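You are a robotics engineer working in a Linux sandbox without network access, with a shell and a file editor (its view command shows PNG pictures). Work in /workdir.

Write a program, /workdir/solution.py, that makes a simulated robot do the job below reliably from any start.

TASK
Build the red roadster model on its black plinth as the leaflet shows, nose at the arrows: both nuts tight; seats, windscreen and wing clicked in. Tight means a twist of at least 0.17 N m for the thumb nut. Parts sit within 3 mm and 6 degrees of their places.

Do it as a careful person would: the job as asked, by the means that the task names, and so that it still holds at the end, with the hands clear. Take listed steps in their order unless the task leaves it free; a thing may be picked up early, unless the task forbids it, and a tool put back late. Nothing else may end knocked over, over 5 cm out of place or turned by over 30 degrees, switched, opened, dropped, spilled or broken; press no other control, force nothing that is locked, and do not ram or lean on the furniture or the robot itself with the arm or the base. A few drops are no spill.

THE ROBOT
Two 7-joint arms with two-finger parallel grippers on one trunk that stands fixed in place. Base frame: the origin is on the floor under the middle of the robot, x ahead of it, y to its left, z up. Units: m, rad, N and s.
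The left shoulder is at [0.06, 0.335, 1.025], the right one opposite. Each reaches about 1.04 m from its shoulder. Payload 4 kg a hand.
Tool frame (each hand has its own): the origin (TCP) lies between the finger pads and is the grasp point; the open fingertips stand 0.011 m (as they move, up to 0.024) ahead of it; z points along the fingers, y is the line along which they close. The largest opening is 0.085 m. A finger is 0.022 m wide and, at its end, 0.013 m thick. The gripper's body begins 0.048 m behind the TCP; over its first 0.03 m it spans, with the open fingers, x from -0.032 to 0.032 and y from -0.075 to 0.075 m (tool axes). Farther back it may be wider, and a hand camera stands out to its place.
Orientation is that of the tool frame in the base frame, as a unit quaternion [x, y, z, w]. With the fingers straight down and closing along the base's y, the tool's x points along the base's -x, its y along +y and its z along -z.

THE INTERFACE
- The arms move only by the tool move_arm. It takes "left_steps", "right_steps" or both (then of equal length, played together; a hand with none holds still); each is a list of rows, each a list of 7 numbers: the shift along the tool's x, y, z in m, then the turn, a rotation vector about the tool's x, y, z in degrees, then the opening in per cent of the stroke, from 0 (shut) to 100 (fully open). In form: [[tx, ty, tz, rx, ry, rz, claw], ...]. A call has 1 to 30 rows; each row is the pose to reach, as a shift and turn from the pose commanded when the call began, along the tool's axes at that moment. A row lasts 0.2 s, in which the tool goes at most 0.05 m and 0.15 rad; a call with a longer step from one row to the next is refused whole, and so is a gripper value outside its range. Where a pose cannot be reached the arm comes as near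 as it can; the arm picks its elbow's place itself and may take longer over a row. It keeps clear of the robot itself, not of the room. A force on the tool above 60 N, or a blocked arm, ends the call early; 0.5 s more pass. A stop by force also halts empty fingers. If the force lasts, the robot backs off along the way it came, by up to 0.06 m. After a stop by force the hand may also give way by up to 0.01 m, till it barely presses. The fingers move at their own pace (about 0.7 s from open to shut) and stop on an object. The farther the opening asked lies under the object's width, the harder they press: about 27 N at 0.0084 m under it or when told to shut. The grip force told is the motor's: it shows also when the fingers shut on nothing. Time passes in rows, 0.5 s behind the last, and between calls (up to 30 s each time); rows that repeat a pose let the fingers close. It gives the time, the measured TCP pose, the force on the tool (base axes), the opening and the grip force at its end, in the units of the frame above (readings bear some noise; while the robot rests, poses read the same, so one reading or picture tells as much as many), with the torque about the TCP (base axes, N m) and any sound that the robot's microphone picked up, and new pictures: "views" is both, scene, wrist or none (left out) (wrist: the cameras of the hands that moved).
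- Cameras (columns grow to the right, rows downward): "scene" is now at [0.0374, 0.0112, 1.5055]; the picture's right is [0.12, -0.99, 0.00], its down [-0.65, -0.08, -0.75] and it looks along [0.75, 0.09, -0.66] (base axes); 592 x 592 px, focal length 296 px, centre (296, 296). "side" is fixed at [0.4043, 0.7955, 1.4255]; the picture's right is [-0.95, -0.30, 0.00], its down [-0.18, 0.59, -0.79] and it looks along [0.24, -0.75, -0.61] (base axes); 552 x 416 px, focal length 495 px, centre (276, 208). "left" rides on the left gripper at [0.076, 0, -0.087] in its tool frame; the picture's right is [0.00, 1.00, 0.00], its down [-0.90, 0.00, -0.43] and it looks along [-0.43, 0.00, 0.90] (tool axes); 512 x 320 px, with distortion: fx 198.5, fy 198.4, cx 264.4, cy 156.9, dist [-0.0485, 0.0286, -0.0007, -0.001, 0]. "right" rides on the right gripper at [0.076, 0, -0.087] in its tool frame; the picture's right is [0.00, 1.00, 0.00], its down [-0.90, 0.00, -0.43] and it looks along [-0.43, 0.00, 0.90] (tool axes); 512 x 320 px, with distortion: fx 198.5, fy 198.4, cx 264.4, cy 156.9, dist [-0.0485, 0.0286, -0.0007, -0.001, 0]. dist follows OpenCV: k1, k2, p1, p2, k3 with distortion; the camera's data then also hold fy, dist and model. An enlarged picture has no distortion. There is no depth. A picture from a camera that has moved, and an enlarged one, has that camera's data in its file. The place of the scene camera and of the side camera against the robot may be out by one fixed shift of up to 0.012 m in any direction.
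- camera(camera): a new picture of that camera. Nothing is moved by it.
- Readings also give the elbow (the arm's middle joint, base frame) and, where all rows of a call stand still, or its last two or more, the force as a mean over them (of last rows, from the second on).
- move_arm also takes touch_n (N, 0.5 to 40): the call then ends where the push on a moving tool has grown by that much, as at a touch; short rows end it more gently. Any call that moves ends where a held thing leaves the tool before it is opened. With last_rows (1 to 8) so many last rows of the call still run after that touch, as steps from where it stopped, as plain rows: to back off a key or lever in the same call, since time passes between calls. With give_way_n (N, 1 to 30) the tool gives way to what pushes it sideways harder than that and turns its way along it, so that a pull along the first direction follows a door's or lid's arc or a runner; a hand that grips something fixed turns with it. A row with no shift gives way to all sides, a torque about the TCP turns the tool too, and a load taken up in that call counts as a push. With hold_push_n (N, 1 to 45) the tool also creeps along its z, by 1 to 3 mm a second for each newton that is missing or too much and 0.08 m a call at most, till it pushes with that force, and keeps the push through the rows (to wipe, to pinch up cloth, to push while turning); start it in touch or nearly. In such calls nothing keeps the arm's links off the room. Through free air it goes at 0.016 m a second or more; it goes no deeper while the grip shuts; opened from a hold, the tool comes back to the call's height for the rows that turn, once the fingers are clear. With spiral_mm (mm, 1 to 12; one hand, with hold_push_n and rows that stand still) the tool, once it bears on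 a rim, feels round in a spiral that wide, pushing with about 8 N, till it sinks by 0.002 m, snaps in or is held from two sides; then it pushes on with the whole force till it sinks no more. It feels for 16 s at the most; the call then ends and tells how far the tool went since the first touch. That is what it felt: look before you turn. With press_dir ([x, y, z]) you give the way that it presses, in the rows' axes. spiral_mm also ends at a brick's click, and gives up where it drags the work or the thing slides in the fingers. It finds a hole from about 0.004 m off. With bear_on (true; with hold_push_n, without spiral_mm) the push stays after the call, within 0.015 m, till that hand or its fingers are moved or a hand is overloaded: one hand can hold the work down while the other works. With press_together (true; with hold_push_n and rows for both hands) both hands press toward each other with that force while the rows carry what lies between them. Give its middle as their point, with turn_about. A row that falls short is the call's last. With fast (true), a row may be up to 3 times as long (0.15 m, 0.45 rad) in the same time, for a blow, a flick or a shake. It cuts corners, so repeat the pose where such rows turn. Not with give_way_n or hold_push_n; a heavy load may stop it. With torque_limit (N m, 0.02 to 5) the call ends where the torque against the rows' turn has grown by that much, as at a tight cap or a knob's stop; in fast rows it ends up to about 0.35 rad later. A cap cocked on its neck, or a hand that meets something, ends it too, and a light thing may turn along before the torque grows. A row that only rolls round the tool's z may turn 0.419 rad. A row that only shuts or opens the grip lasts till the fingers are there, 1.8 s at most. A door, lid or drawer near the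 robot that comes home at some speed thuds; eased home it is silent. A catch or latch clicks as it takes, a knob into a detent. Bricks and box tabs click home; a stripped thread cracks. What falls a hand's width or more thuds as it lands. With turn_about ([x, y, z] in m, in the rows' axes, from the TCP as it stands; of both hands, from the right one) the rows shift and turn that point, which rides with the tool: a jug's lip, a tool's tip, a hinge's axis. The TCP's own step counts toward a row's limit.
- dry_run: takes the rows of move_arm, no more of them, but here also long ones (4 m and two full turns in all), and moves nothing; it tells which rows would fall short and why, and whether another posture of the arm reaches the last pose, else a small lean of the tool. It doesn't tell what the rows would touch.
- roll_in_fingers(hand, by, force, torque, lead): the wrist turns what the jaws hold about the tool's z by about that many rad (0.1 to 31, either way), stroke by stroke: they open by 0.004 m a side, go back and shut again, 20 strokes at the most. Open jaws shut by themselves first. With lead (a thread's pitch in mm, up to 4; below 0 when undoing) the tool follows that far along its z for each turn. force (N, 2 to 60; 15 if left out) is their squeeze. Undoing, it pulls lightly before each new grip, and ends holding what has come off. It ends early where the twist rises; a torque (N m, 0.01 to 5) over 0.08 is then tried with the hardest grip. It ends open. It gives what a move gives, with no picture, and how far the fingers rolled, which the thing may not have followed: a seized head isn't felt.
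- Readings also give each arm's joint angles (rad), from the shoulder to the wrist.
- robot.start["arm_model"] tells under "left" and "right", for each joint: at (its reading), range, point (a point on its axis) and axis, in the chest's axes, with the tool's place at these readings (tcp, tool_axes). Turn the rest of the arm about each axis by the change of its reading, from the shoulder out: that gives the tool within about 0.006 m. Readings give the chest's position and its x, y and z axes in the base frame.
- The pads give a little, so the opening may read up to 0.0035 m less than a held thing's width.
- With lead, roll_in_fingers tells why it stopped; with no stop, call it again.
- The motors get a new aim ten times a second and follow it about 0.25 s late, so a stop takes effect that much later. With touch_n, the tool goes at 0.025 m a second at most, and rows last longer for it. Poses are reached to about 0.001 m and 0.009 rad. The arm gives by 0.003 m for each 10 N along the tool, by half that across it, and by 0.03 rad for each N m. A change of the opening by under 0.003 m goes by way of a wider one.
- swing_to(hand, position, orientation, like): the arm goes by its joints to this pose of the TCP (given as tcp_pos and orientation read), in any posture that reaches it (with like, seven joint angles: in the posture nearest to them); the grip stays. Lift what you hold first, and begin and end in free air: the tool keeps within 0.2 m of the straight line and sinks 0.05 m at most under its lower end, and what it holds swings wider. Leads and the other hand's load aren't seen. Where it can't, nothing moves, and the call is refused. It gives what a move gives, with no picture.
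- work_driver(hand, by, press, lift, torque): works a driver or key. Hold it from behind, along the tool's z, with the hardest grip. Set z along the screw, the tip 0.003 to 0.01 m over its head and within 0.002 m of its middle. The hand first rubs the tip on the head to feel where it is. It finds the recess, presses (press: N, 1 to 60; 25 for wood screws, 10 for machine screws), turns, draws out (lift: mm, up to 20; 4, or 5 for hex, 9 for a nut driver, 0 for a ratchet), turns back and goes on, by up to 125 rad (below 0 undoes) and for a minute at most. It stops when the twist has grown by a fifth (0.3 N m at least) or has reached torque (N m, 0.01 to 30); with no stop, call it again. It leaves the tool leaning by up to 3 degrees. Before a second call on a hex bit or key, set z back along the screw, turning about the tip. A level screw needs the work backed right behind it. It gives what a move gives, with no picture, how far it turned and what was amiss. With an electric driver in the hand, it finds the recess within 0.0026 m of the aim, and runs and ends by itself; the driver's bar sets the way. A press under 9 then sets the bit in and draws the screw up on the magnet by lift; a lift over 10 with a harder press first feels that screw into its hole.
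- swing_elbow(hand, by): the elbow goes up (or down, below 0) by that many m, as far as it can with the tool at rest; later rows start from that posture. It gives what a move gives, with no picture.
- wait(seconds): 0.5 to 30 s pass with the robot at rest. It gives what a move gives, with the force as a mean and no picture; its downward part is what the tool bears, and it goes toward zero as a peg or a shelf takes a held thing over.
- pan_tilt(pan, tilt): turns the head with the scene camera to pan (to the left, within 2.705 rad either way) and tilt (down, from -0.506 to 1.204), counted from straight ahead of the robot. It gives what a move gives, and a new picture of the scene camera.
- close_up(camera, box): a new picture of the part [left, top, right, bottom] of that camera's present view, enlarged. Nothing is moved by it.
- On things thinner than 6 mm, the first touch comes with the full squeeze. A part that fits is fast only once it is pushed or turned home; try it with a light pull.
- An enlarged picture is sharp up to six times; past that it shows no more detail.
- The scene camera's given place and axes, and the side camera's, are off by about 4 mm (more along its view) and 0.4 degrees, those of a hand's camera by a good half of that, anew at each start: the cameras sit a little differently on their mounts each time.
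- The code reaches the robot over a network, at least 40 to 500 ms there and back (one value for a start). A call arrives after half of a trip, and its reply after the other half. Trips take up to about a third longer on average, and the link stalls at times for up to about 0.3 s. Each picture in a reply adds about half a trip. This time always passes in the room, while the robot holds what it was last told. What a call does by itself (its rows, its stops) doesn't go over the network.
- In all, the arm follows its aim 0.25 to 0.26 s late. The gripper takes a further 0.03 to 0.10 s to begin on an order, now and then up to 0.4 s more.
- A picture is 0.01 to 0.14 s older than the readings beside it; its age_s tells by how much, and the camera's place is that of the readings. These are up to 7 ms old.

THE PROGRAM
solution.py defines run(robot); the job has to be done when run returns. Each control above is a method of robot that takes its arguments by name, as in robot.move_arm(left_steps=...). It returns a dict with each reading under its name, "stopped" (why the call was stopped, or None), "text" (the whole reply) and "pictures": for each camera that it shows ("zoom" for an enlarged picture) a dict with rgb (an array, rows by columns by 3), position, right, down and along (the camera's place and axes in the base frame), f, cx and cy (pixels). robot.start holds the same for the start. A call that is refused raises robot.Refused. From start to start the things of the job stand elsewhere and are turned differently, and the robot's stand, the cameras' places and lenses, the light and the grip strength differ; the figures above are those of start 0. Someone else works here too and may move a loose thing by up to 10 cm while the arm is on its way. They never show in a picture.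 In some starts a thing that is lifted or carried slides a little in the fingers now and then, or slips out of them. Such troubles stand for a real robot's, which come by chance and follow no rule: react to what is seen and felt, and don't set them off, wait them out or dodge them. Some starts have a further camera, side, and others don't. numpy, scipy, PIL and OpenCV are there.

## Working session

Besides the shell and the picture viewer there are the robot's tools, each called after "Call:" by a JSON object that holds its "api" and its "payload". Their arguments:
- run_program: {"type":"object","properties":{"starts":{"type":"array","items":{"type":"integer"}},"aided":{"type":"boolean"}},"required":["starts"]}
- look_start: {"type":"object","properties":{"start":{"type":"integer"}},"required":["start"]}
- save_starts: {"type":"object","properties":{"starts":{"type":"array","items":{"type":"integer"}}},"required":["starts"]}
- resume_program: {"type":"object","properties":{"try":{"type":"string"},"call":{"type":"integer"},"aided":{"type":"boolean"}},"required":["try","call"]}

Start 0 reads:
time_s: 0.0
left_tcp_pos: [0.43, 0.1625, 1.0608]
left_orientation: [0.0, 1.0, 0.0, 0.0]
left_contact_force: [-0.1, 0.0, -0.3]
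left_moment: [0.0, 0.03, 0.01]
left_opening: 0.0852
left_finger_force: 0.1
left_joint angles: [-0.089, 0.307, -0.695, 1.52, 0.199, 1.386, 2.522]
left_elbow: [0.1832, 0.3462, 1.4263]
right_tcp_pos: [0.5095, -0.283, 0.9883]
right_orientation: [0.0, 1.0, 0.0, 0.0]
right_contact_force: [-0.2, -0.2, 0.4]
right_moment: [-0.02, -0.05, -0.01]
right_opening: 0.0851
right_finger_force: 0.1
right_joint angles: [-0.492, 0.569, -0.965, 1.536, 0.478, 1.29, 2.609]
right_elbow: [0.2498, -0.4427, 1.3817]
chest position: [0.0, 0.0001, 1.0247]
chest axes: [[1.0, 0.0, 0.0], [0.0, 1.0, 0.0], [0.0, 0.0, 1.0]]
head pan, tilt: [0.119, 0.719]
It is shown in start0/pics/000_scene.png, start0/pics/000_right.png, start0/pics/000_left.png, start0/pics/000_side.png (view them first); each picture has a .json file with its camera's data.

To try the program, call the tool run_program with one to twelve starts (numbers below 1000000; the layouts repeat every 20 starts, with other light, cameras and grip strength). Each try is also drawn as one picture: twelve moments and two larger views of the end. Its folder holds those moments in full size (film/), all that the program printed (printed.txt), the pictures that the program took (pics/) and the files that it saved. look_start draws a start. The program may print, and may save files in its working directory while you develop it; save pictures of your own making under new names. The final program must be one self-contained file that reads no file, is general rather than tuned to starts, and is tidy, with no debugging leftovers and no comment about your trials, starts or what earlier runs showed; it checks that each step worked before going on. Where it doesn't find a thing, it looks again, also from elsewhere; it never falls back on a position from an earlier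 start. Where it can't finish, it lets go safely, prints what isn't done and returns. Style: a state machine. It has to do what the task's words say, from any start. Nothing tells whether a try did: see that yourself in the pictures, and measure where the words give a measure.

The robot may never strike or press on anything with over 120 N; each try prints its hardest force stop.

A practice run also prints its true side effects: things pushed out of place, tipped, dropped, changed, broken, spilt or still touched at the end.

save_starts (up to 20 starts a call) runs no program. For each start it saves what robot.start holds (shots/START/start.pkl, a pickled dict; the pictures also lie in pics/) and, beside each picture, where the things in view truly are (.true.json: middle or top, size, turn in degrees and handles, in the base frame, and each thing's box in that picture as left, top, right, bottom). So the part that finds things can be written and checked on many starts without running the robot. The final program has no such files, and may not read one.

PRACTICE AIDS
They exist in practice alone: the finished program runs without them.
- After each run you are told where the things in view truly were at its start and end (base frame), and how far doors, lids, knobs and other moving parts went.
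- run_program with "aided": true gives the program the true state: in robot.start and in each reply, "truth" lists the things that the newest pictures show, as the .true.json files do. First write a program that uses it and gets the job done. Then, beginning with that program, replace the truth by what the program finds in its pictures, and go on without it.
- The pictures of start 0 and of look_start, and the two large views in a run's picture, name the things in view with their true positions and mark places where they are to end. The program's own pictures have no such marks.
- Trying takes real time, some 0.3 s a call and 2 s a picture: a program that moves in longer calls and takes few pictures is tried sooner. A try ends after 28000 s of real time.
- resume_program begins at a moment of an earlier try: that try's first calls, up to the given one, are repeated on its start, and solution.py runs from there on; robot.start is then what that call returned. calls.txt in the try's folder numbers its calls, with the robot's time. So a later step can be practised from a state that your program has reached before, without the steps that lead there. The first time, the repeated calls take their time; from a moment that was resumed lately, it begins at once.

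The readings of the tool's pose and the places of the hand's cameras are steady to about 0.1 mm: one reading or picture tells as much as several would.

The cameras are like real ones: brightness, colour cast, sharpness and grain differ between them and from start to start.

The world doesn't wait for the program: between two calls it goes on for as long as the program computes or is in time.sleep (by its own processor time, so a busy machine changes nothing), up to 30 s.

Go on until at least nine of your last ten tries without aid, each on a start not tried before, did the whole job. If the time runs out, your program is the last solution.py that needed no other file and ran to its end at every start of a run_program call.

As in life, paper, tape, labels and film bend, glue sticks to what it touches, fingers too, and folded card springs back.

```bash
cd /workdir; ls -laR . | head -50; cat start0/pics/*.json; nproc; free -g; python3 -c "import cv2, scipy, numpy; print(cv2.__version__, scipy.__version__, numpy.__version__)"
```

```text
.:
total 16
drwxr-xr-x  4 agent agent 4096 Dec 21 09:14 .
drwxr-xr-x 22 root  root  4096 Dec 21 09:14 ..
drwxr-xr-x  2 agent agent 4096 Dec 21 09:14 pics
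drwxr-xr-x  3 agent agent 4096 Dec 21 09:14 start0

./pics:
total 8
drwxr-xr-x 2 agent agent 4096 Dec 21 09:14 .
drwxr-xr-x 4 agent agent 4096 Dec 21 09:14 ..

./start0:
total 12
drwxr-xr-x 3 agent agent 4096 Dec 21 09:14 .
drwxr-xr-x 4 agent agent 4096 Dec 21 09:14 ..
drwxr-xr-x 2 agent agent 4096 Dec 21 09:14 pics

./start0/pics:
total 1368
drwxr-xr-x 2 agent agent   4096 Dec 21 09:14 .
drwxr-xr-x 3 agent agent   4096 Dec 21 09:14 ..
-rw-r--r-- 1 agent agent    275 Jan  1  1970 000_left.json
-rw-r--r-- 1 agent agent 246046 Jan  1  1970 000_left.png
-rw-r--r-- 1 agent agent    277 Jan  1  1970 000_right.json
-rw-r--r-- 1 agent agent 227357 Jan  1  1970 000_right.png
-rw-r--r-- 1 agent agent    197 Jan  1  1970 000_scene.json
-rw-r--r-- 1 agent agent 507193 Jan  1  1970 000_scene.png
-rw-r--r-- 1 agent agent    199 Jan  1  1970 000_side.json
-rw-r--r-- 1 agent agent 385606 Jan  1  1970 000_side.png
{"position": [0.3548, 0.162, 1.1477], "right": [0.0007, 1.0, -0.0011], "down": [0.9022, -0.0001, 0.4313], "along": [0.4313, -0.0013, -0.9022], "f": 198.5, "cx": 264.4, "cy": 156.9, "fy": 198.4, "dist": [-0.0485, 0.0286, -0.0007, -0.001, 0], "model": "radial", "age_s": 0.023}{"position": [0.4336, -0.2837, 1.0749], "right": [0.0007, 1.0, -0.0006], "down": [0.9021, -0.0003, 0.4314], "along": [0.4314, -0.0008, -0.9021], "f": 198.5, "cx": 264.4, "cy": 156.9, "fy": 198.4, "dist": [-0.0485, 0.0286, -0.0007, -0.001, 0], "model": "radial", "age_s": 0.035}{"position": [0.0374, 0.0112, 1.5055], "right": [0.1191, -0.9929, 0.0], "down": [-0.6545, -0.0785, -0.752], "along": [0.7466, 0.0895, -0.6592], "f": 296.4, "cx": 296.0, "cy": 296.0, "age_s": 0.022}{"position": [0.4043, 0.7955, 1.4255], "right": [-0.9539, -0.3002, 0.0], "down": [-0.1846, 0.5866, -0.7886], "along": [0.2367, -0.7522, -0.6149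], "f": 494.8, "cx": 276.0, "cy": 208.0, "age_s": 0.068}2
               total        used        free      shared  buff/cache   available
Mem:               3           0           3           0           0           3
Swap:              0           0           0
4.12.0 1.16.1 2.3.5
```

View /workdir/start0/pics/000_scene.png

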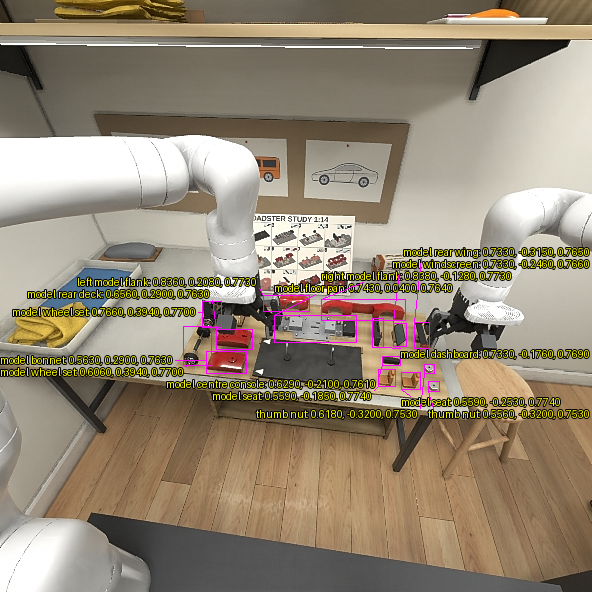

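View /workdir/start0/pics/000_right.png

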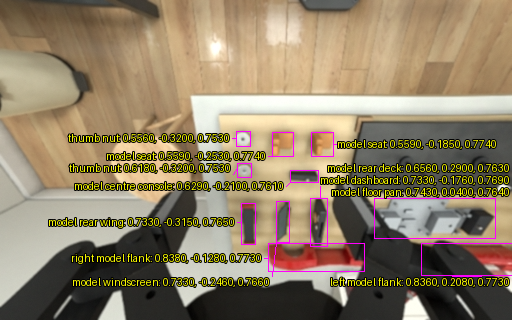

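View /workdir/start0/pics/000_left.png

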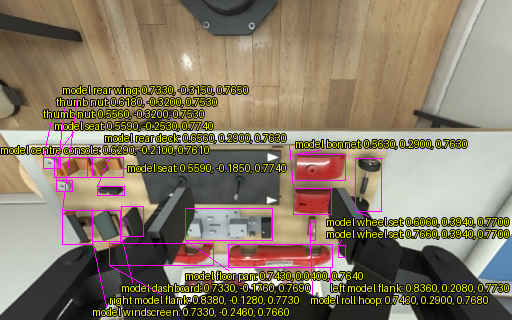

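View /workdir/start0/pics/000_side.png

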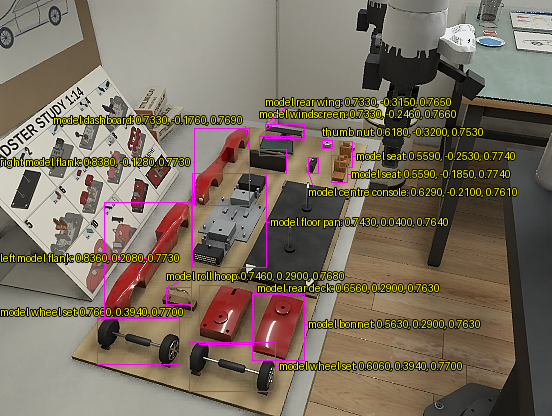

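Call:
{"api": "save_starts", "payload": {"starts": [0,1,2,3,4,5,6,7,8,9,10,11,12,13,14,15,16,17,18,19]}}

```text
shots/0: start.pkl, pics/000_scene.true.json, pics/000_right.true.json, pics/000_left.true.json, pics/000_side.true.json
shots/1: start.pkl, pics/000_scene.true.json, pics/000_right.true.json, pics/000_left.true.json, pics/000_side.true.json
shots/2: start.pkl, pics/000_scene.true.json, pics/000_right.true.json, pics/000_left.true.json, pics/000_side.true.json
shots/3: start.pkl, pics/000_scene.true.json, pics/000_right.true.json, pics/000_left.true.json, pics/000_side.true.json
shots/4: start.pkl, pics/000_scene.true.json, pics/000_right.true.json, pics/000_left.true.json, pics/000_side.true.json
shots/5: start.pkl, pics/000_scene.true.json, pics/000_right.true.json, pics/000_left.true.json, pics/000_side.true.json
shots/6: start.pkl, pics/000_scene.true.json, pics/000_right.true.json, pics/000_left.true.json, pics/000_side.true.json
shots/7: start.pkl, pics/000_scene.true.json, pics/000_right.true.json, pics/000_left.true.json, pics/000_side.true.json
shots/8: start.pkl, pics/000_scene.true.json, pics/000_right.true.json, pics/000_left.true.json, pics/000_side.true.json
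shots/9: start.pkl, pics/000_scene.true.json, pics/000_right.true.json, pics/000_left.true.json, pics/000_side.true.json
shots/10: start.pkl, pics/000_scene.true.json, pics/000_right.true.json, pics/000_left.true.json, pics/000_side.true.json
shots/11: start.pkl, pics/000_scene.true.json, pics/000_right.true.json, pics/000_left.true.json, pics/000_side.true.json
shots/12: start.pkl, pics/000_scene.true.json, pics/000_right.true.json, pics/000_left.true.json, pics/000_side.true.json
shots/13: start.pkl, pics/000_scene.true.json, pics/000_right.true.json, pics/000_left.true.json, pics/000_side.true.json
shots/14: start.pkl, pics/000_scene.true.json, pics/000_right.true.json, pics/000_left.true.json, pics/000_side.true.json
shots/15: start.pkl, pics/000_scene.true.json, pics/000_right.true.json, pics/000_left.true.json, pics/000_side.true.json
shots/16: start.pkl, pics/000_scene.true.json, pics/000_right.true.json, pics/000_left.true.json, pics/000_side.true.json
shots/17: start.pkl, pics/000_scene.true.json, pics/000_right.true.json, pics/000_left.true.json, pics/000_side.true.json
shots/18: start.pkl, pics/000_scene.true.json, pics/000_right.true.json, pics/000_left.true.json, pics/000_side.true.json
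shots/19: start.pkl, pics/000_scene.true.json, pics/000_right.true.json, pics/000_left.true.json, pics/000_side.true.json
```

```bash
cd /workdir; ls -la shots/0 shots/0/pics; cat shots/0/pics/000_scene.true.json; python3 -c "
import pickle
d=pickle.load(open('shots/0/start.pkl','rb'))
for k,v in d.items():
    if k=='pictures':
        for c,p in v.items(): print(c,{a:(b.shape if a=='rgb' else b) for a,b in p.items()})
    else: print(k,v)
"
```

```text
shots/0:
total 2680
drwxr-xr-x  3 agent agent    4096 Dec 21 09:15 .
drwxr-xr-x 22 agent agent    4096 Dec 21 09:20 ..
drwxr-xr-x  2 agent agent    4096 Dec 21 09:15 pics
-rw-r--r--  1 agent agent 2728684 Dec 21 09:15 start.pkl

shots/0/pics:
total 1316
drwxr-xr-x 2 agent agent   4096 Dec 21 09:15 .
drwxr-xr-x 3 agent agent   4096 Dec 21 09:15 ..
-rw-r--r-- 1 agent agent    275 Jan  1  1970 000_left.json
-rw-r--r-- 1 agent agent 223537 Jan  1  1970 000_left.png
-rw-r--r-- 1 agent agent   2822 Jan  1  1970 000_left.true.json
-rw-r--r-- 1 agent agent    277 Jan  1  1970 000_right.json
-rw-r--r-- 1 agent agent 210426 Jan  1  1970 000_right.png
-rw-r--r-- 1 agent agent   2717 Jan  1  1970 000_right.true.json
-rw-r--r-- 1 agent agent    197 Jan  1  1970 000_scene.json
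-rw-r--r-- 1 agent agent 496006 Jan  1  1970 000_scene.png
-rw-r--r-- 1 agent agent   2804 Jan  1  1970 000_scene.true.json
-rw-r--r-- 1 agent agent    199 Jan  1  1970 000_side.json
-rw-r--r-- 1 agent agent 367726 Jan  1  1970 000_side.png
-rw-r--r-- 1 agent agent   2803 Jan  1  1970 000_side.true.json
{"time_s": 0.0, "things": [{"name": "model floor pan", "centre": [0.743, 0.04, 0.764], "size": [0.286, 0.108, 0.032], "yaw": -90.0, "tilt": 0, "foot_top_z": [0.748, 0.78], "box": [274, 315, 356, 342]}, {"name": "model wheel set", "centre": [0.606, 0.394, 0.77], "size": [0.044, 0.124, 0.044], "yaw": -90.0, "tilt": 3, "foot_top_z": [0.747, 0.793], "box": [183, 326, 211, 365]}, {"name": "model wheel set", "centre": [0.766, 0.394, 0.77], "size": [0.044, 0.124, 0.044], "yaw": -90.0, "tilt": 3, "foot_top_z": [0.747, 0.793], "box": [202, 301, 221, 327]}, {"name": "model centre console", "centre": [0.629, -0.21, 0.761], "size": [0.05, 0.012, 0.026], "yaw": -90.0, "tilt": 0, "foot_top_z": [0.748, 0.774], "box": [382, 356, 400, 365]}, {"name": "model dashboard", "centre": [0.733, -0.176, 0.769], "size": [0.021, 0.091, 0.043], "yaw": -90.0, "tilt": 0, "foot_top_z": [0.748, 0.791], "box": [372, 318, 383, 347]}, {"name": "model bonnet", "centre": [0.563, 0.29, 0.763], "size": [0.11, 0.056, 0.03], "yaw": -90.0, "tilt": 0, "foot_top_z": [0.748, 0.778], "box": [206, 351, 246, 373]}, {"name": "model rear deck", "centre": [0.656, 0.29, 0.763], "size": [0.104, 0.056, 0.03], "yaw": -90.0, "tilt": 0, "foot_top_z": [0.748, 0.778], "box": [216, 329, 252, 349]}, {"name": "left model flank", "centre": [0.836, 0.208, 0.773], "size": [0.29, 0.037, 0.05], "yaw": -90.0, "tilt": 0, "foot_top_z": [0.748, 0.798], "box": [263, 295, 309, 311]}, {"name": "right model flank", "centre": [0.838, -0.128, 0.773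], "size": [0.29, 0.037, 0.05], "yaw": -90.0, "tilt": 0, "foot_top_z": [0.748, 0.798], "box": [321, 299, 405, 320]}, {"name": "model roll hoop", "centre": [0.746, 0.29, 0.768], "size": [0.005, 0.045, 0.038], "yaw": -90.0, "tilt": 0, "foot_top_z": [0.749, 0.787]}, {"name": "model seat", "centre": [0.559, -0.185, 0.774], "size": [0.037, 0.029, 0.053], "yaw": -90.0, "tilt": 0, "foot_top_z": [0.748, 0.801], "box": [378, 369, 395, 386]}, {"name": "model seat", "centre": [0.559, -0.253, 0.774], "size": [0.037, 0.029, 0.053], "yaw": -90.0, "tilt": 0, "foot_top_z": [0.748, 0.801], "box": [401, 372, 420, 389]}, {"name": "thumb nut", "centre": [0.556, -0.32, 0.753], "size": [0.025, 0.025, 0.011], "yaw": -90.0, "tilt": 0, "foot_top_z": [0.748, 0.759], "box": [428, 381, 439, 391]}, {"name": "thumb nut", "centre": [0.618, -0.32, 0.753], "size": [0.025, 0.025, 0.011], "yaw": -90.0, "tilt": 0, "foot_top_z": [0.748, 0.759], "box": [424, 364, 434, 373]}, {"name": "model windscreen", "centre": [0.733, -0.246, 0.766], "size": [0.022, 0.09, 0.037], "yaw": -90.0, "tilt": 3, "foot_top_z": [0.747, 0.785], "box": [393, 323, 406, 346]}, {"name": "model rear wing", "centre": [0.733, -0.315, 0.765], "size": [0.026, 0.101, 0.033], "yaw": -90.0, "tilt": 0, "foot_top_z": [0.749, 0.782], "box": [414, 322, 429, 348]}]}stopped None
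text time_s: 0.0
left_tcp_pos: [0.43, 0.1625, 1.0608]
left_orientation: [0.0, 1.0, 0.0, 0.0]
left_contact_force: [-0.1, 0.0, -0.3]
left_moment: [0.0, 0.03, 0.01]
left_opening: 0.0852
left_finger_force: 0.1
left_joint angles: [-0.089, 0.307, -0.695, 1.52, 0.199, 1.386, 2.522]
left_elbow: [0.1832, 0.3462, 1.4263]
right_tcp_pos: [0.5095, -0.283, 0.9883]
right_orientation: [0.0, 1.0, 0.0, 0.0]
right_contact_force: [-0.2, -0.2, 0.4]
right_moment: [-0.02, -0.05, -0.01]
right_opening: 0.0851
right_finger_force: 0.1
right_joint angles: [-0.492, 0.569, -0.965, 1.536, 0.478, 1.29, 2.609]
right_elbow: [0.2498, -0.4427, 1.3817]
chest position: [0.0, 0.0001, 1.0247]
chest axes: [[1.0, 0.0, 0.0], [0.0, 1.0, 0.0], [0.0, 0.0, 1.0]]
head pan, tilt: [0.119, 0.719]
time_s 0.0
left_tcp_pos [0.43, 0.1625, 1.0608]
left_orientation [0.0, 1.0, 0.0, 0.0]
left_contact_force [-0.1, 0.0, -0.3]
left_moment [0.0, 0.03, 0.01]
left_opening 0.0852
left_finger_force 0.1
left_joint angles [-0.089, 0.307, -0.695, 1.52, 0.199, 1.386, 2.522]
left_elbow [0.1832, 0.3462, 1.4263]
right_tcp_pos [0.5095, -0.283, 0.9883]
right_orientation [0.0, 1.0, 0.0, 0.0]
right_contact_force [-0.2, -0.2, 0.4]
right_moment [-0.02, -0.05, -0.01]
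right_opening 0.0851
right_finger_force 0.1
right_joint angles [-0.492, 0.569, -0.965, 1.536, 0.478, 1.29, 2.609]
right_elbow [0.2498, -0.4427, 1.3817]
chest position [0.0, 0.0001, 1.0247]
chest axes [[1.0, 0.0, 0.0], [0.0, 1.0, 0.0], [0.0, 0.0, 1.0]]
head pan, tilt [0.119, 0.719]
scene {'position': array([0.0374, 0.0112, 1.5055]), 'right': array([ 0.1191, -0.9929,  0.    ]), 'down': array([-0.6545, -0.0785, -0.752 ]), 'along': array([ 0.7466,  0.0895, -0.6592]), 'f': 296.4, 'cx': 296.0, 'cy': 296.0, 'age_s': 0.022, 'rgb': (592, 592, 3)}
right {'position': array([ 0.4336, -0.2837,  1.0749]), 'right': array([ 7.e-04,  1.e+00, -6.e-04]), 'down': array([ 9.021e-01, -3.000e-04,  4.314e-01]), 'along': array([ 4.314e-01, -8.000e-04, -9.021e-01]), 'f': 198.5, 'cx': 264.4, 'cy': 156.9, 'fy': 198.4, 'dist': array([-0.0485,  0.0286, -0.0007, -0.001 ,  0.    ]), 'model': 'radial', 'age_s': 0.035, 'rgb': (320, 512, 3)}
left {'position': array([0.3548, 0.162 , 1.1477]), 'right': array([ 7.0e-04,  1.0e+00, -1.1e-03]), 'down': array([ 9.022e-01, -1.000e-04,  4.313e-01]), 'along': array([ 0.4313, -0.0013, -0.9022]), 'f': 198.5, 'cx': 264.4, 'cy': 156.9, 'fy': 198.4, 'dist': array([-0.0485,  0.0286, -0.0007, -0.001 ,  0.    ]), 'model': 'radial', 'age_s': 0.023, 'rgb': (320, 512, 3)}
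side {'position': array([0.4043, 0.7955, 1.4255]), 'right': array([-0.9539, -0.3002,  0.    ]), 'down': array([-0.1846,  0.5866, -0.7886]), 'along': array([ 0.2367, -0.7522, -0.6149]), 'f': 494.8, 'cx': 276.0, 'cy': 208.0, 'age_s': 0.068, 'rgb': (416, 552, 3)}
arm_model {'left': {'at': [-0.08814, 0.30718, -0.69482, 1.52105, 0.19827, 1.38509, 2.52148], 'range': [[-3.05433, 3.05433], [-2.19911, 2.19911], [-3.05433, 3.05433], [0.03491, 2.53073], [-3.05433, 3.05433], [-2.04204, 2.04204], [-3.05433, 3.05433]], 'point': [[0.06, 0.33, -0.1284], [0.0595, 0.3354, 0.0], [0.1223, 0.3473, 0.2005], [0.1823, 0.3477, 0.4023], [0.3455, 0.2234, 0.365], [0.4302, 0.1628, 0.3455], [0.4301, 0.1626, 0.178]], 'axis': [[0.0, 0.0, -1.0], [-0.0881, 0.9961, 0.0], [0.3012, 0.0266, 0.9532], [0.5401, 0.819, -0.1936], [0.7998, -0.5711, -0.1846], [0.5811, 0.8138, 0.0], [0.0001, -0.0001, -1.0]], 'slides': [False, False, False, False, False, False, False], 'tcp': [0.4301, 0.1626, 0.036], 'tool_axes': [[-1.0, 0.0001, -0.0001], [0.0001, 1.0, -0.0001], [0.0001, -0.0001, -1.0]]}, 'right': {'at': [-0.49306, 0.5681, -0.96517, 1.53659, 0.47839, 1.28962, 2.60909], 'range': [[-3.05433, 3.05433], [-2.19911, 2.19911], [-3.05433, 3.05433], [0.03491, 2.53073], [-3.05433, 3.05433], [-2.04204, 2.04204], [-3.05433, 3.05433]], 'point': [[0.06, -0.33, -0.1284], [0.0575, -0.3347, 0.0], [0.1542, -0.3939, 0.1773], [0.2517, -0.4422, 0.3575], [0.422, -0.3352, 0.3025], [0.5096, -0.2833, 0.2731], [0.5095, -0.2831, 0.1057]], 'axis': [[0.0, 0.0, 1.0], [0.4733, 0.8809, 0.0], [-0.474, 0.2547, -0.8429], [-0.341, 0.8295, 0.4424], [-0.8276, -0.4881, 0.2773], [-0.508, 0.8613, 0.0001], [-0.0002, -0.0002, 1.0]], 'slides': [False, False, False, False, False, False, False], 'tcp': [0.5095, -0.2831, -0.0364], 'tool_axes': [[-1.0, -0.0004, -0.0002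], [-0.0004, 1.0, 0.0002], [0.0002, 0.0002, -1.0]]}}
```

```bash
cd /workdir; python3 -c "
import json,pickle,glob
for s in range(20):
    T={}
    th=[]
    for f in glob.glob(f'shots/{s}/pics/*.true.json'):
        for t in json.load(open(f))['things']:
            k=(t['name'],tuple(t['centre']))
            if k not in T: T[k]=t
    d=pickle.load(open(f'shots/{s}/start.pkl','rb'))
    print('START',s,list(d['pictures']),d['left_tcp_pos'],d['right_tcp_pos'],d['chest position'],d['head pan, tilt'],d['pictures']['scene']['f'],d['pictures']['scene']['rgb'].shape,d['pictures']['left']['f'],d['pictures']['left']['rgb'].shape)
    if s<6:
      for k in sorted(T): print('   ',k[0],k[1],T[k]['size'],T[k]['yaw'],T[k]['tilt'],T[k]['foot_top_z'])
    else:
      for k in sorted(T):
        if 'pan' in k[0] or 'flank' in k[0]: print('   ',k[0],k[1],T[k]['size'],T[k]['yaw'],T[k]['tilt'],T[k]['foot_top_z'])
"
python3 -c "
from PIL import Image
for part in range(2):
  W=Image.new('RGB',(552*3,416*4))
  for i in range(10):
    s=part*10+i
    W.paste(Image.open(f'/workdir/shots/{s}/pics/000_side.png').resize((552,416)),((i%3)*552,(i//3)*416))
  W.save(f'/tmp/side{part}.png')
for part in range(2):
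  W=Image.new('RGB',(592*3,400*4))
  for i in range(10):
    s=part*10+i
    W.paste(Image.open(f'/workdir/shots/{s}/pics/000_scene.png').resize((592,592)).crop((0,120,592,520)),((i%3)*592,(i//3)*400))
  W.save(f'/tmp/scene{part}.png')
"
```

```text
START 0 ['scene', 'right', 'left', 'side'] [0.43, 0.1625, 1.0608] [0.5095, -0.283, 0.9883] [0.0, 0.0001, 1.0247] [0.119, 0.719] 296.4 (592, 592, 3) 198.5 (320, 512, 3)
    left model flank (0.836, 0.208, 0.773) [0.29, 0.037, 0.05] -90.0 0 [0.748, 0.798]
    model bonnet (0.563, 0.29, 0.763) [0.11, 0.056, 0.03] -90.0 0 [0.748, 0.778]
    model centre console (0.629, -0.21, 0.761) [0.05, 0.012, 0.026] -90.0 0 [0.748, 0.774]
    model dashboard (0.733, -0.176, 0.769) [0.021, 0.091, 0.043] -90.0 0 [0.748, 0.791]
    model floor pan (0.743, 0.04, 0.764) [0.286, 0.108, 0.032] -90.0 0 [0.748, 0.78]
    model rear deck (0.656, 0.29, 0.763) [0.104, 0.056, 0.03] -90.0 0 [0.748, 0.778]
    model rear wing (0.733, -0.315, 0.765) [0.026, 0.101, 0.033] -90.0 0 [0.749, 0.782]
    model roll hoop (0.746, 0.29, 0.768) [0.005, 0.045, 0.038] -90.0 0 [0.749, 0.787]
    model seat (0.559, -0.253, 0.774) [0.037, 0.029, 0.053] -90.0 0 [0.748, 0.801]
    model seat (0.559, -0.185, 0.774) [0.037, 0.029, 0.053] -90.0 0 [0.748, 0.801]
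    model wheel set (0.606, 0.394, 0.77) [0.044, 0.124, 0.044] -90.0 3 [0.747, 0.793]
    model wheel set (0.766, 0.394, 0.77) [0.044, 0.124, 0.044] -90.0 3 [0.747, 0.793]
    model windscreen (0.733, -0.246, 0.766) [0.022, 0.09, 0.037] -90.0 3 [0.747, 0.785]
    right model flank (0.838, -0.128, 0.773) [0.29, 0.037, 0.05] -90.0 0 [0.748, 0.798]
    thumb nut (0.556, -0.32, 0.753) [0.025, 0.025, 0.011] -90.0 0 [0.748, 0.759]
    thumb nut (0.618, -0.32, 0.753) [0.025, 0.025, 0.011] -90.0 0 [0.748, 0.759]
START 1 ['scene', 'right', 'left', 'side'] [0.5221, 0.1512, 0.996] [0.5018, -0.2082, 0.9895] [0.0001, 0.0, 1.025] [0.155, 0.899] 227.6 (592, 592, 3) 198.5 (320, 512, 3)
    left model flank (0.836, 0.208, 0.773) [0.29, 0.037, 0.05] -90.0 0 [0.748, 0.798]
    model bonnet (0.563, 0.29, 0.763) [0.11, 0.056, 0.03] -90.0 0 [0.748, 0.778]
    model centre console (0.629, -0.21, 0.761) [0.05, 0.012, 0.026] -90.0 0 [0.748, 0.774]
    model dashboard (0.733, -0.176, 0.769) [0.021, 0.091, 0.043] -90.0 0 [0.748, 0.791]
    model floor pan (0.743, 0.04, 0.764) [0.286, 0.108, 0.032] -90.0 0 [0.748, 0.78]
    model rear deck (0.656, 0.29, 0.763) [0.104, 0.056, 0.03] -90.0 0 [0.748, 0.778]
    model rear wing (0.733, -0.315, 0.765) [0.026, 0.101, 0.033] -90.0 0 [0.749, 0.782]
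    model roll hoop (0.746, 0.29, 0.768) [0.005, 0.045, 0.038] -90.0 0 [0.749, 0.787]
    model seat (0.559, -0.253, 0.774) [0.037, 0.029, 0.053] -90.0 0 [0.748, 0.801]
    model seat (0.559, -0.185, 0.774) [0.037, 0.029, 0.053] -90.0 0 [0.748, 0.801]
    model wheel set (0.606, 0.394, 0.77) [0.044, 0.124, 0.044] -90.0 3 [0.747, 0.793]
    model wheel set (0.766, 0.394, 0.77) [0.044, 0.124, 0.044] -90.0 3 [0.747, 0.793]
    model windscreen (0.733, -0.246, 0.766) [0.022, 0.09, 0.037] -90.0 3 [0.747, 0.785]
    right model flank (0.838, -0.128, 0.773) [0.29, 0.037, 0.05] -90.0 0 [0.748, 0.798]
    thumb nut (0.556, -0.32, 0.753) [0.025, 0.025, 0.011] -90.0 0 [0.748, 0.759]
    thumb nut (0.618, -0.32, 0.753) [0.025, 0.025, 0.011] -90.0 0 [0.748, 0.759]
START 2 ['scene', 'right', 'left', 'side'] [0.4396, 0.1349, 1.095] [0.4902, -0.235, 1.0586] [0.0, 0.0001, 1.0248] [0.026, 0.848] 244.8 (592, 592, 3) 198.5 (320, 512, 3)
    left model flank (0.836, 0.208, 0.773) [0.29, 0.037, 0.05] -90.0 0 [0.748, 0.798]
    model bonnet (0.563, 0.29, 0.763) [0.11, 0.056, 0.03] -90.0 0 [0.748, 0.778]
    model centre console (0.629, -0.21, 0.761) [0.05, 0.012, 0.026] -90.0 0 [0.748, 0.774]
    model dashboard (0.733, -0.176, 0.769) [0.021, 0.091, 0.043] -90.0 0 [0.748, 0.791]
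    model floor pan (0.743, 0.04, 0.764) [0.286, 0.108, 0.032] -90.0 0 [0.748, 0.78]
    model rear deck (0.656, 0.29, 0.763) [0.104, 0.056, 0.03] -90.0 0 [0.748, 0.778]
    model rear wing (0.733, -0.315, 0.765) [0.026, 0.101, 0.033] -90.0 0 [0.749, 0.782]
    model roll hoop (0.746, 0.29, 0.768) [0.005, 0.045, 0.038] -90.0 0 [0.749, 0.787]
    model seat (0.559, -0.253, 0.774) [0.037, 0.029, 0.053] -90.0 0 [0.748, 0.801]
    model seat (0.559, -0.185, 0.774) [0.037, 0.029, 0.053] -90.0 0 [0.748, 0.801]
    model wheel set (0.606, 0.394, 0.77) [0.044, 0.124, 0.044] -90.0 3 [0.747, 0.793]
    model wheel set (0.766, 0.394, 0.77) [0.044, 0.124, 0.044] -90.0 3 [0.747, 0.793]
    model windscreen (0.733, -0.246, 0.766) [0.022, 0.09, 0.037] -90.0 3 [0.747, 0.785]
    right model flank (0.838, -0.128, 0.773) [0.29, 0.037, 0.05] -90.0 0 [0.748, 0.798]
    thumb nut (0.556, -0.32, 0.753) [0.025, 0.025, 0.011] -90.0 0 [0.748, 0.759]
    thumb nut (0.618, -0.32, 0.753) [0.025, 0.025, 0.011] -90.0 0 [0.748, 0.759]
START 3 ['scene', 'right', 'left', 'side'] [0.442, 0.1267, 1.0434] [0.4908, -0.2335, 1.0195] [0.0001, 0.0002, 1.0249] [0.166, 0.796] 263.7 (592, 592, 3) 198.5 (320, 512, 3)
    left model flank (0.836, 0.208, 0.773) [0.29, 0.037, 0.05] -90.0 0 [0.748, 0.798]
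    model bonnet (0.563, 0.29, 0.763) [0.11, 0.056, 0.03] -90.0 0 [0.748, 0.778]
    model centre console (0.629, -0.21, 0.761) [0.05, 0.012, 0.026] -90.0 0 [0.748, 0.774]
    model dashboard (0.733, -0.176, 0.769) [0.021, 0.091, 0.043] -90.0 0 [0.748, 0.791]
    model floor pan (0.743, 0.04, 0.764) [0.286, 0.108, 0.032] -90.0 0 [0.748, 0.78]
    model rear deck (0.656, 0.29, 0.763) [0.104, 0.056, 0.03] -90.0 0 [0.748, 0.778]
    model rear wing (0.733, -0.315, 0.765) [0.026, 0.101, 0.033] -90.0 0 [0.749, 0.782]
    model roll hoop (0.746, 0.29, 0.768) [0.005, 0.045, 0.038] -90.0 0 [0.749, 0.787]
    model seat (0.559, -0.253, 0.774) [0.037, 0.029, 0.053] -90.0 0 [0.748, 0.801]
    model seat (0.559, -0.185, 0.774) [0.037, 0.029, 0.053] -90.0 0 [0.748, 0.801]
    model wheel set (0.606, 0.394, 0.77) [0.044, 0.124, 0.044] -90.0 3 [0.747, 0.793]
    model wheel set (0.766, 0.394, 0.77) [0.044, 0.124, 0.044] -90.0 3 [0.747, 0.793]
    model windscreen (0.733, -0.246, 0.766) [0.022, 0.09, 0.037] -90.0 3 [0.747, 0.785]
    right model flank (0.838, -0.128, 0.773) [0.29, 0.037, 0.05] -90.0 0 [0.748, 0.798]
    thumb nut (0.556, -0.32, 0.753) [0.025, 0.025, 0.011] -90.0 0 [0.748, 0.759]
    thumb nut (0.618, -0.32, 0.753) [0.025, 0.025, 0.011] -90.0 0 [0.748, 0.759]
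START 4 ['scene', 'right', 'left', 'side'] [0.4379, 0.1402, 1.0761] [0.4846, -0.2462, 1.0365] [-0.0, 0.0001, 1.0248] [0.185, 0.836] 230.3 (592, 592, 3) 198.5 (320, 512, 3)
    left model flank (0.836, 0.208, 0.773) [0.29, 0.037, 0.05] -90.0 0 [0.748, 0.798]
    model bonnet (0.563, 0.29, 0.763) [0.11, 0.056, 0.03] -90.0 0 [0.748, 0.778]
    model centre console (0.629, -0.21, 0.761) [0.05, 0.012, 0.026] -90.0 0 [0.748, 0.774]
    model dashboard (0.733, -0.176, 0.769) [0.021, 0.091, 0.043] -90.0 0 [0.748, 0.791]
    model floor pan (0.743, 0.04, 0.764) [0.286, 0.108, 0.032] -90.0 0 [0.748, 0.78]
    model rear deck (0.656, 0.29, 0.763) [0.104, 0.056, 0.03] -90.0 0 [0.748, 0.778]
    model rear wing (0.733, -0.315, 0.765) [0.026, 0.101, 0.033] -90.0 0 [0.749, 0.782]
    model roll hoop (0.746, 0.29, 0.768) [0.005, 0.045, 0.038] -90.0 0 [0.749, 0.787]
    model seat (0.559, -0.253, 0.774) [0.037, 0.029, 0.053] -90.0 0 [0.748, 0.801]
    model seat (0.559, -0.185, 0.774) [0.037, 0.029, 0.053] -90.0 0 [0.748, 0.801]
    model wheel set (0.606, 0.394, 0.77) [0.044, 0.124, 0.044] -90.0 3 [0.747, 0.793]
    model wheel set (0.766, 0.394, 0.77) [0.044, 0.124, 0.044] -90.0 3 [0.747, 0.793]
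    model windscreen (0.733, -0.246, 0.766) [0.022, 0.09, 0.037] -90.0 3 [0.747, 0.785]
    right model flank (0.838, -0.128, 0.773) [0.29, 0.037, 0.05] -90.0 0 [0.748, 0.798]
    thumb nut (0.556, -0.32, 0.753) [0.025, 0.025, 0.011] -90.0 0 [0.748, 0.759]
    thumb nut (0.618, -0.32, 0.753) [0.025, 0.025, 0.011] -90.0 0 [0.748, 0.759]
START 5 ['scene', 'right', 'left', 'side'] [0.4434, 0.1219, 1.0674] [0.4799, -0.255, 1.0342] [0.0001, 0.0001, 1.0248] [0.11, 0.66] 240.1 (592, 592, 3) 198.5 (320, 512, 3)
    left model flank (0.836, 0.208, 0.773) [0.29, 0.037, 0.05] -90.0 0 [0.748, 0.798]
    model bonnet (0.563, 0.29, 0.763) [0.11, 0.056, 0.03] -90.0 0 [0.748, 0.778]
    model centre console (0.629, -0.21, 0.761) [0.05, 0.012, 0.026] -90.0 0 [0.748, 0.774]
    model dashboard (0.733, -0.176, 0.769) [0.021, 0.091, 0.043] -90.0 0 [0.748, 0.791]
    model floor pan (0.743, 0.04, 0.764) [0.286, 0.108, 0.032] -90.0 0 [0.748, 0.78]
    model rear deck (0.656, 0.29, 0.763) [0.104, 0.056, 0.03] -90.0 0 [0.748, 0.778]
    model rear wing (0.733, -0.315, 0.765) [0.026, 0.101, 0.033] -90.0 0 [0.749, 0.782]
    model roll hoop (0.746, 0.29, 0.768) [0.005, 0.045, 0.038] -90.0 0 [0.749, 0.787]
    model seat (0.559, -0.253, 0.774) [0.037, 0.029, 0.053] -90.0 0 [0.748, 0.801]
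    model seat (0.559, -0.185, 0.774) [0.037, 0.029, 0.053] -90.0 0 [0.748, 0.801]
    model wheel set (0.606, 0.394, 0.77) [0.044, 0.124, 0.044] -90.0 3 [0.747, 0.793]
    model wheel set (0.766, 0.394, 0.77) [0.044, 0.124, 0.044] -90.0 3 [0.747, 0.793]
    model windscreen (0.733, -0.246, 0.766) [0.022, 0.09, 0.037] -90.0 3 [0.747, 0.785]
    right model flank (0.838, -0.128, 0.773) [0.29, 0.037, 0.05] -90.0 0 [0.748, 0.798]
    thumb nut (0.556, -0.32, 0.753) [0.025, 0.025, 0.011] -90.0 0 [0.748, 0.759]
    thumb nut (0.618, -0.32, 0.753) [0.025, 0.025, 0.011] -90.0 0 [0.748, 0.759]
START 6 ['scene', 'right', 'left', 'side'] [0.4998, 0.2136, 1.0259] [0.4922, -0.2307, 0.9931] [0.0001, -0.0, 1.0246] [0.042, 0.927] 239.1 (592, 592, 3) 198.5 (320, 512, 3)
    left model flank (0.836, 0.208, 0.773) [0.29, 0.037, 0.05] -90.0 0 [0.748, 0.798]
    model floor pan (0.743, 0.04, 0.764) [0.286, 0.108, 0.032] -90.0 0 [0.748, 0.78]
    right model flank (0.838, -0.128, 0.773) [0.29, 0.037, 0.05] -90.0 0 [0.748, 0.798]
START 7 ['scene', 'right', 'left', 'side'] [0.442, 0.1261, 1.0514] [0.4962, -0.2219, 1.0376] [-0.0, 0.0001, 1.0248] [0.215, 0.876] 228.1 (592, 592, 3) 198.5 (320, 512, 3)
    left model flank (0.836, 0.208, 0.773) [0.29, 0.037, 0.05] -90.0 0 [0.748, 0.798]
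    model floor pan (0.743, 0.04, 0.764) [0.286, 0.108, 0.032] -90.0 0 [0.748, 0.78]
    right model flank (0.838, -0.128, 0.773) [0.29, 0.037, 0.05] -90.0 0 [0.748, 0.798]
START 8 ['scene', 'right', 'left', 'side'] [0.4951, 0.2234, 0.9948] [0.425, -0.1752, 1.0604] [0.0001, -0.0, 1.0248] [0.068, 0.878] 282.0 (592, 592, 3) 198.5 (320, 512, 3)
    left model flank (0.836, 0.208, 0.773) [0.29, 0.037, 0.05] -90.0 0 [0.748, 0.798]
    model floor pan (0.743, 0.04, 0.764) [0.286, 0.108, 0.032] -90.0 0 [0.748, 0.78]
    right model flank (0.838, -0.128, 0.773) [0.29, 0.037, 0.05] -90.0 0 [0.748, 0.798]
START 9 ['scene', 'right', 'left', 'side'] [0.4893, 0.2364, 1.0733] [0.4661, -0.2796, 1.0504] [-0.0, -0.0004, 1.0246] [0.012, 0.86] 230.1 (592, 592, 3) 198.5 (320, 512, 3)
    left model flank (0.836, 0.208, 0.773) [0.29, 0.037, 0.05] -90.0 0 [0.748, 0.798]
    model floor pan (0.743, 0.04, 0.764) [0.286, 0.108, 0.032] -90.0 0 [0.748, 0.78]
    right model flank (0.838, -0.128, 0.773) [0.29, 0.037, 0.05] -90.0 0 [0.748, 0.798]
START 10 ['scene', 'right', 'left', 'side'] [0.5211, 0.252, 1.0057] [0.4276, -0.1695, 1.0857] [0.0001, -0.0, 1.0249] [0.091, 0.909] 220.8 (592, 592, 3) 198.5 (320, 512, 3)
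    left model flank (0.836, 0.208, 0.773) [0.29, 0.037, 0.05] -90.0 0 [0.748, 0.798]
    model floor pan (0.743, 0.04, 0.764) [0.286, 0.108, 0.032] -90.0 0 [0.748, 0.78]
    right model flank (0.838, -0.128, 0.773) [0.29, 0.037, 0.05] -90.0 0 [0.748, 0.798]
START 11 ['scene', 'right', 'left', 'side'] [0.4917, 0.2316, 0.9917] [0.5473, -0.3061, 0.988] [0.0001, -0.0, 1.0248] [0.082, 0.67] 277.3 (592, 592, 3) 198.5 (320, 512, 3)
    left model flank (0.836, 0.208, 0.773) [0.29, 0.037, 0.05] -90.0 0 [0.748, 0.798]
    model floor pan (0.743, 0.04, 0.764) [0.286, 0.108, 0.032] -90.0 0 [0.748, 0.78]
    right model flank (0.838, -0.128, 0.773) [0.29, 0.037, 0.05] -90.0 0 [0.748, 0.798]
START 12 ['scene', 'right', 'left', 'side'] [0.4386, 0.1377, 1.0579] [0.5059, -0.198, 1.0266] [-0.0001, 0.0001, 1.0248] [0.042, 0.785] 273.5 (592, 592, 3) 198.5 (320, 512, 3)
    left model flank (0.836, 0.208, 0.773) [0.29, 0.037, 0.05] -90.0 0 [0.748, 0.798]
    model floor pan (0.743, 0.04, 0.764) [0.286, 0.108, 0.032] -90.0 0 [0.748, 0.78]
    right model flank (0.838, -0.128, 0.773) [0.29, 0.037, 0.05] -90.0 0 [0.748, 0.798]
START 13 ['scene', 'right', 'left', 'side'] [0.4927, 0.229, 1.0324] [0.4907, -0.2343, 1.0554] [-0.0001, -0.0001, 1.0246] [0.098, 0.764] 272.9 (592, 592, 3) 198.5 (320, 512, 3)
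    left model flank (0.836, 0.208, 0.773) [0.29, 0.037, 0.05] -90.0 0 [0.748, 0.798]
    model floor pan (0.743, 0.04, 0.764) [0.286, 0.108, 0.032] -90.0 0 [0.748, 0.78]
    right model flank (0.838, -0.128, 0.773) [0.29, 0.037, 0.05] -90.0 0 [0.748, 0.798]
START 14 ['scene', 'right', 'left', 'side'] [0.4939, 0.2271, 1.0101] [0.4993, -0.2148, 1.0459] [0.0002, 0.0001, 1.0248] [0.089, 0.827] 232.6 (592, 592, 3) 198.5 (320, 512, 3)
    left model flank (0.836, 0.208, 0.773) [0.29, 0.037, 0.05] -90.0 0 [0.748, 0.798]
    model floor pan (0.743, 0.04, 0.764) [0.286, 0.108, 0.032] -90.0 0 [0.748, 0.78]
    right model flank (0.838, -0.128, 0.773) [0.29, 0.037, 0.05] -90.0 0 [0.748, 0.798]
START 15 ['scene', 'right', 'left', 'side'] [0.5184, 0.1636, 1.0213] [0.4316, -0.1584, 1.0655] [0.0, 0.0001, 1.0248] [0.024, 0.976] 306.6 (592, 592, 3) 198.5 (320, 512, 3)
    left model flank (0.836, 0.208, 0.773) [0.29, 0.037, 0.05] -90.0 0 [0.748, 0.798]
    model floor pan (0.743, 0.04, 0.764) [0.286, 0.108, 0.032] -90.0 0 [0.748, 0.78]
    right model flank (0.838, -0.128, 0.773) [0.29, 0.037, 0.05] -90.0 0 [0.748, 0.798]
START 16 ['scene', 'right', 'left', 'side'] [0.5012, 0.2102, 1.0426] [0.5187, -0.2751, 1.0036] [0.0, 0.0001, 1.0248] [0.03, 0.974] 296.9 (592, 592, 3) 198.5 (320, 512, 3)
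    left model flank (0.836, 0.208, 0.773) [0.29, 0.037, 0.05] -90.0 0 [0.748, 0.798]
    model floor pan (0.743, 0.04, 0.764) [0.286, 0.108, 0.032] -90.0 0 [0.748, 0.78]
    right model flank (0.838, -0.128, 0.773) [0.29, 0.037, 0.05] -90.0 0 [0.748, 0.798]
START 17 ['scene', 'right', 'left', 'side'] [0.4999, 0.2126, 0.9949] [0.4667, -0.2787, 1.0799] [0.0, -0.0001, 1.0249] [0.089, 0.859] 291.4 (592, 592, 3) 198.5 (320, 512, 3)
    left model flank (0.836, 0.208, 0.773) [0.29, 0.037, 0.05] -90.0 0 [0.748, 0.798]
    model floor pan (0.743, 0.04, 0.764) [0.286, 0.108, 0.032] -90.0 0 [0.748, 0.78]
    right model flank (0.838, -0.128, 0.773) [0.29, 0.037, 0.05] -90.0 0 [0.748, 0.798]
START 18 ['scene', 'right', 'left', 'side'] [0.497, 0.2198, 1.0367] [0.4727, -0.2681, 1.0753] [0.0, -0.0001, 1.0247] [0.169, 0.894] 229.5 (592, 592, 3) 198.5 (320, 512, 3)
    left model flank (0.836, 0.208, 0.773) [0.29, 0.037, 0.05] -90.0 0 [0.748, 0.798]
    model floor pan (0.743, 0.04, 0.764) [0.286, 0.108, 0.032] -90.0 0 [0.748, 0.78]
    right model flank (0.838, -0.128, 0.773) [0.29, 0.037, 0.05] -90.0 0 [0.748, 0.798]
START 19 ['scene', 'right', 'left', 'side'] [0.4895, 0.236, 1.0243] [0.4864, -0.2428, 1.0577] [-0.0001, 0.0002, 1.0248] [0.113, 0.824] 307.6 (592, 592, 3) 198.5 (320, 512, 3)
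    left model flank (0.836, 0.208, 0.773) [0.29, 0.037, 0.05] -90.0 0 [0.748, 0.798]
    model floor pan (0.743, 0.04, 0.764) [0.286, 0.108, 0.032] -90.0 0 [0.748, 0.78]
    right model flank (0.838, -0.128, 0.773) [0.29, 0.037, 0.05] -90.0 0 [0.748, 0.798]
```

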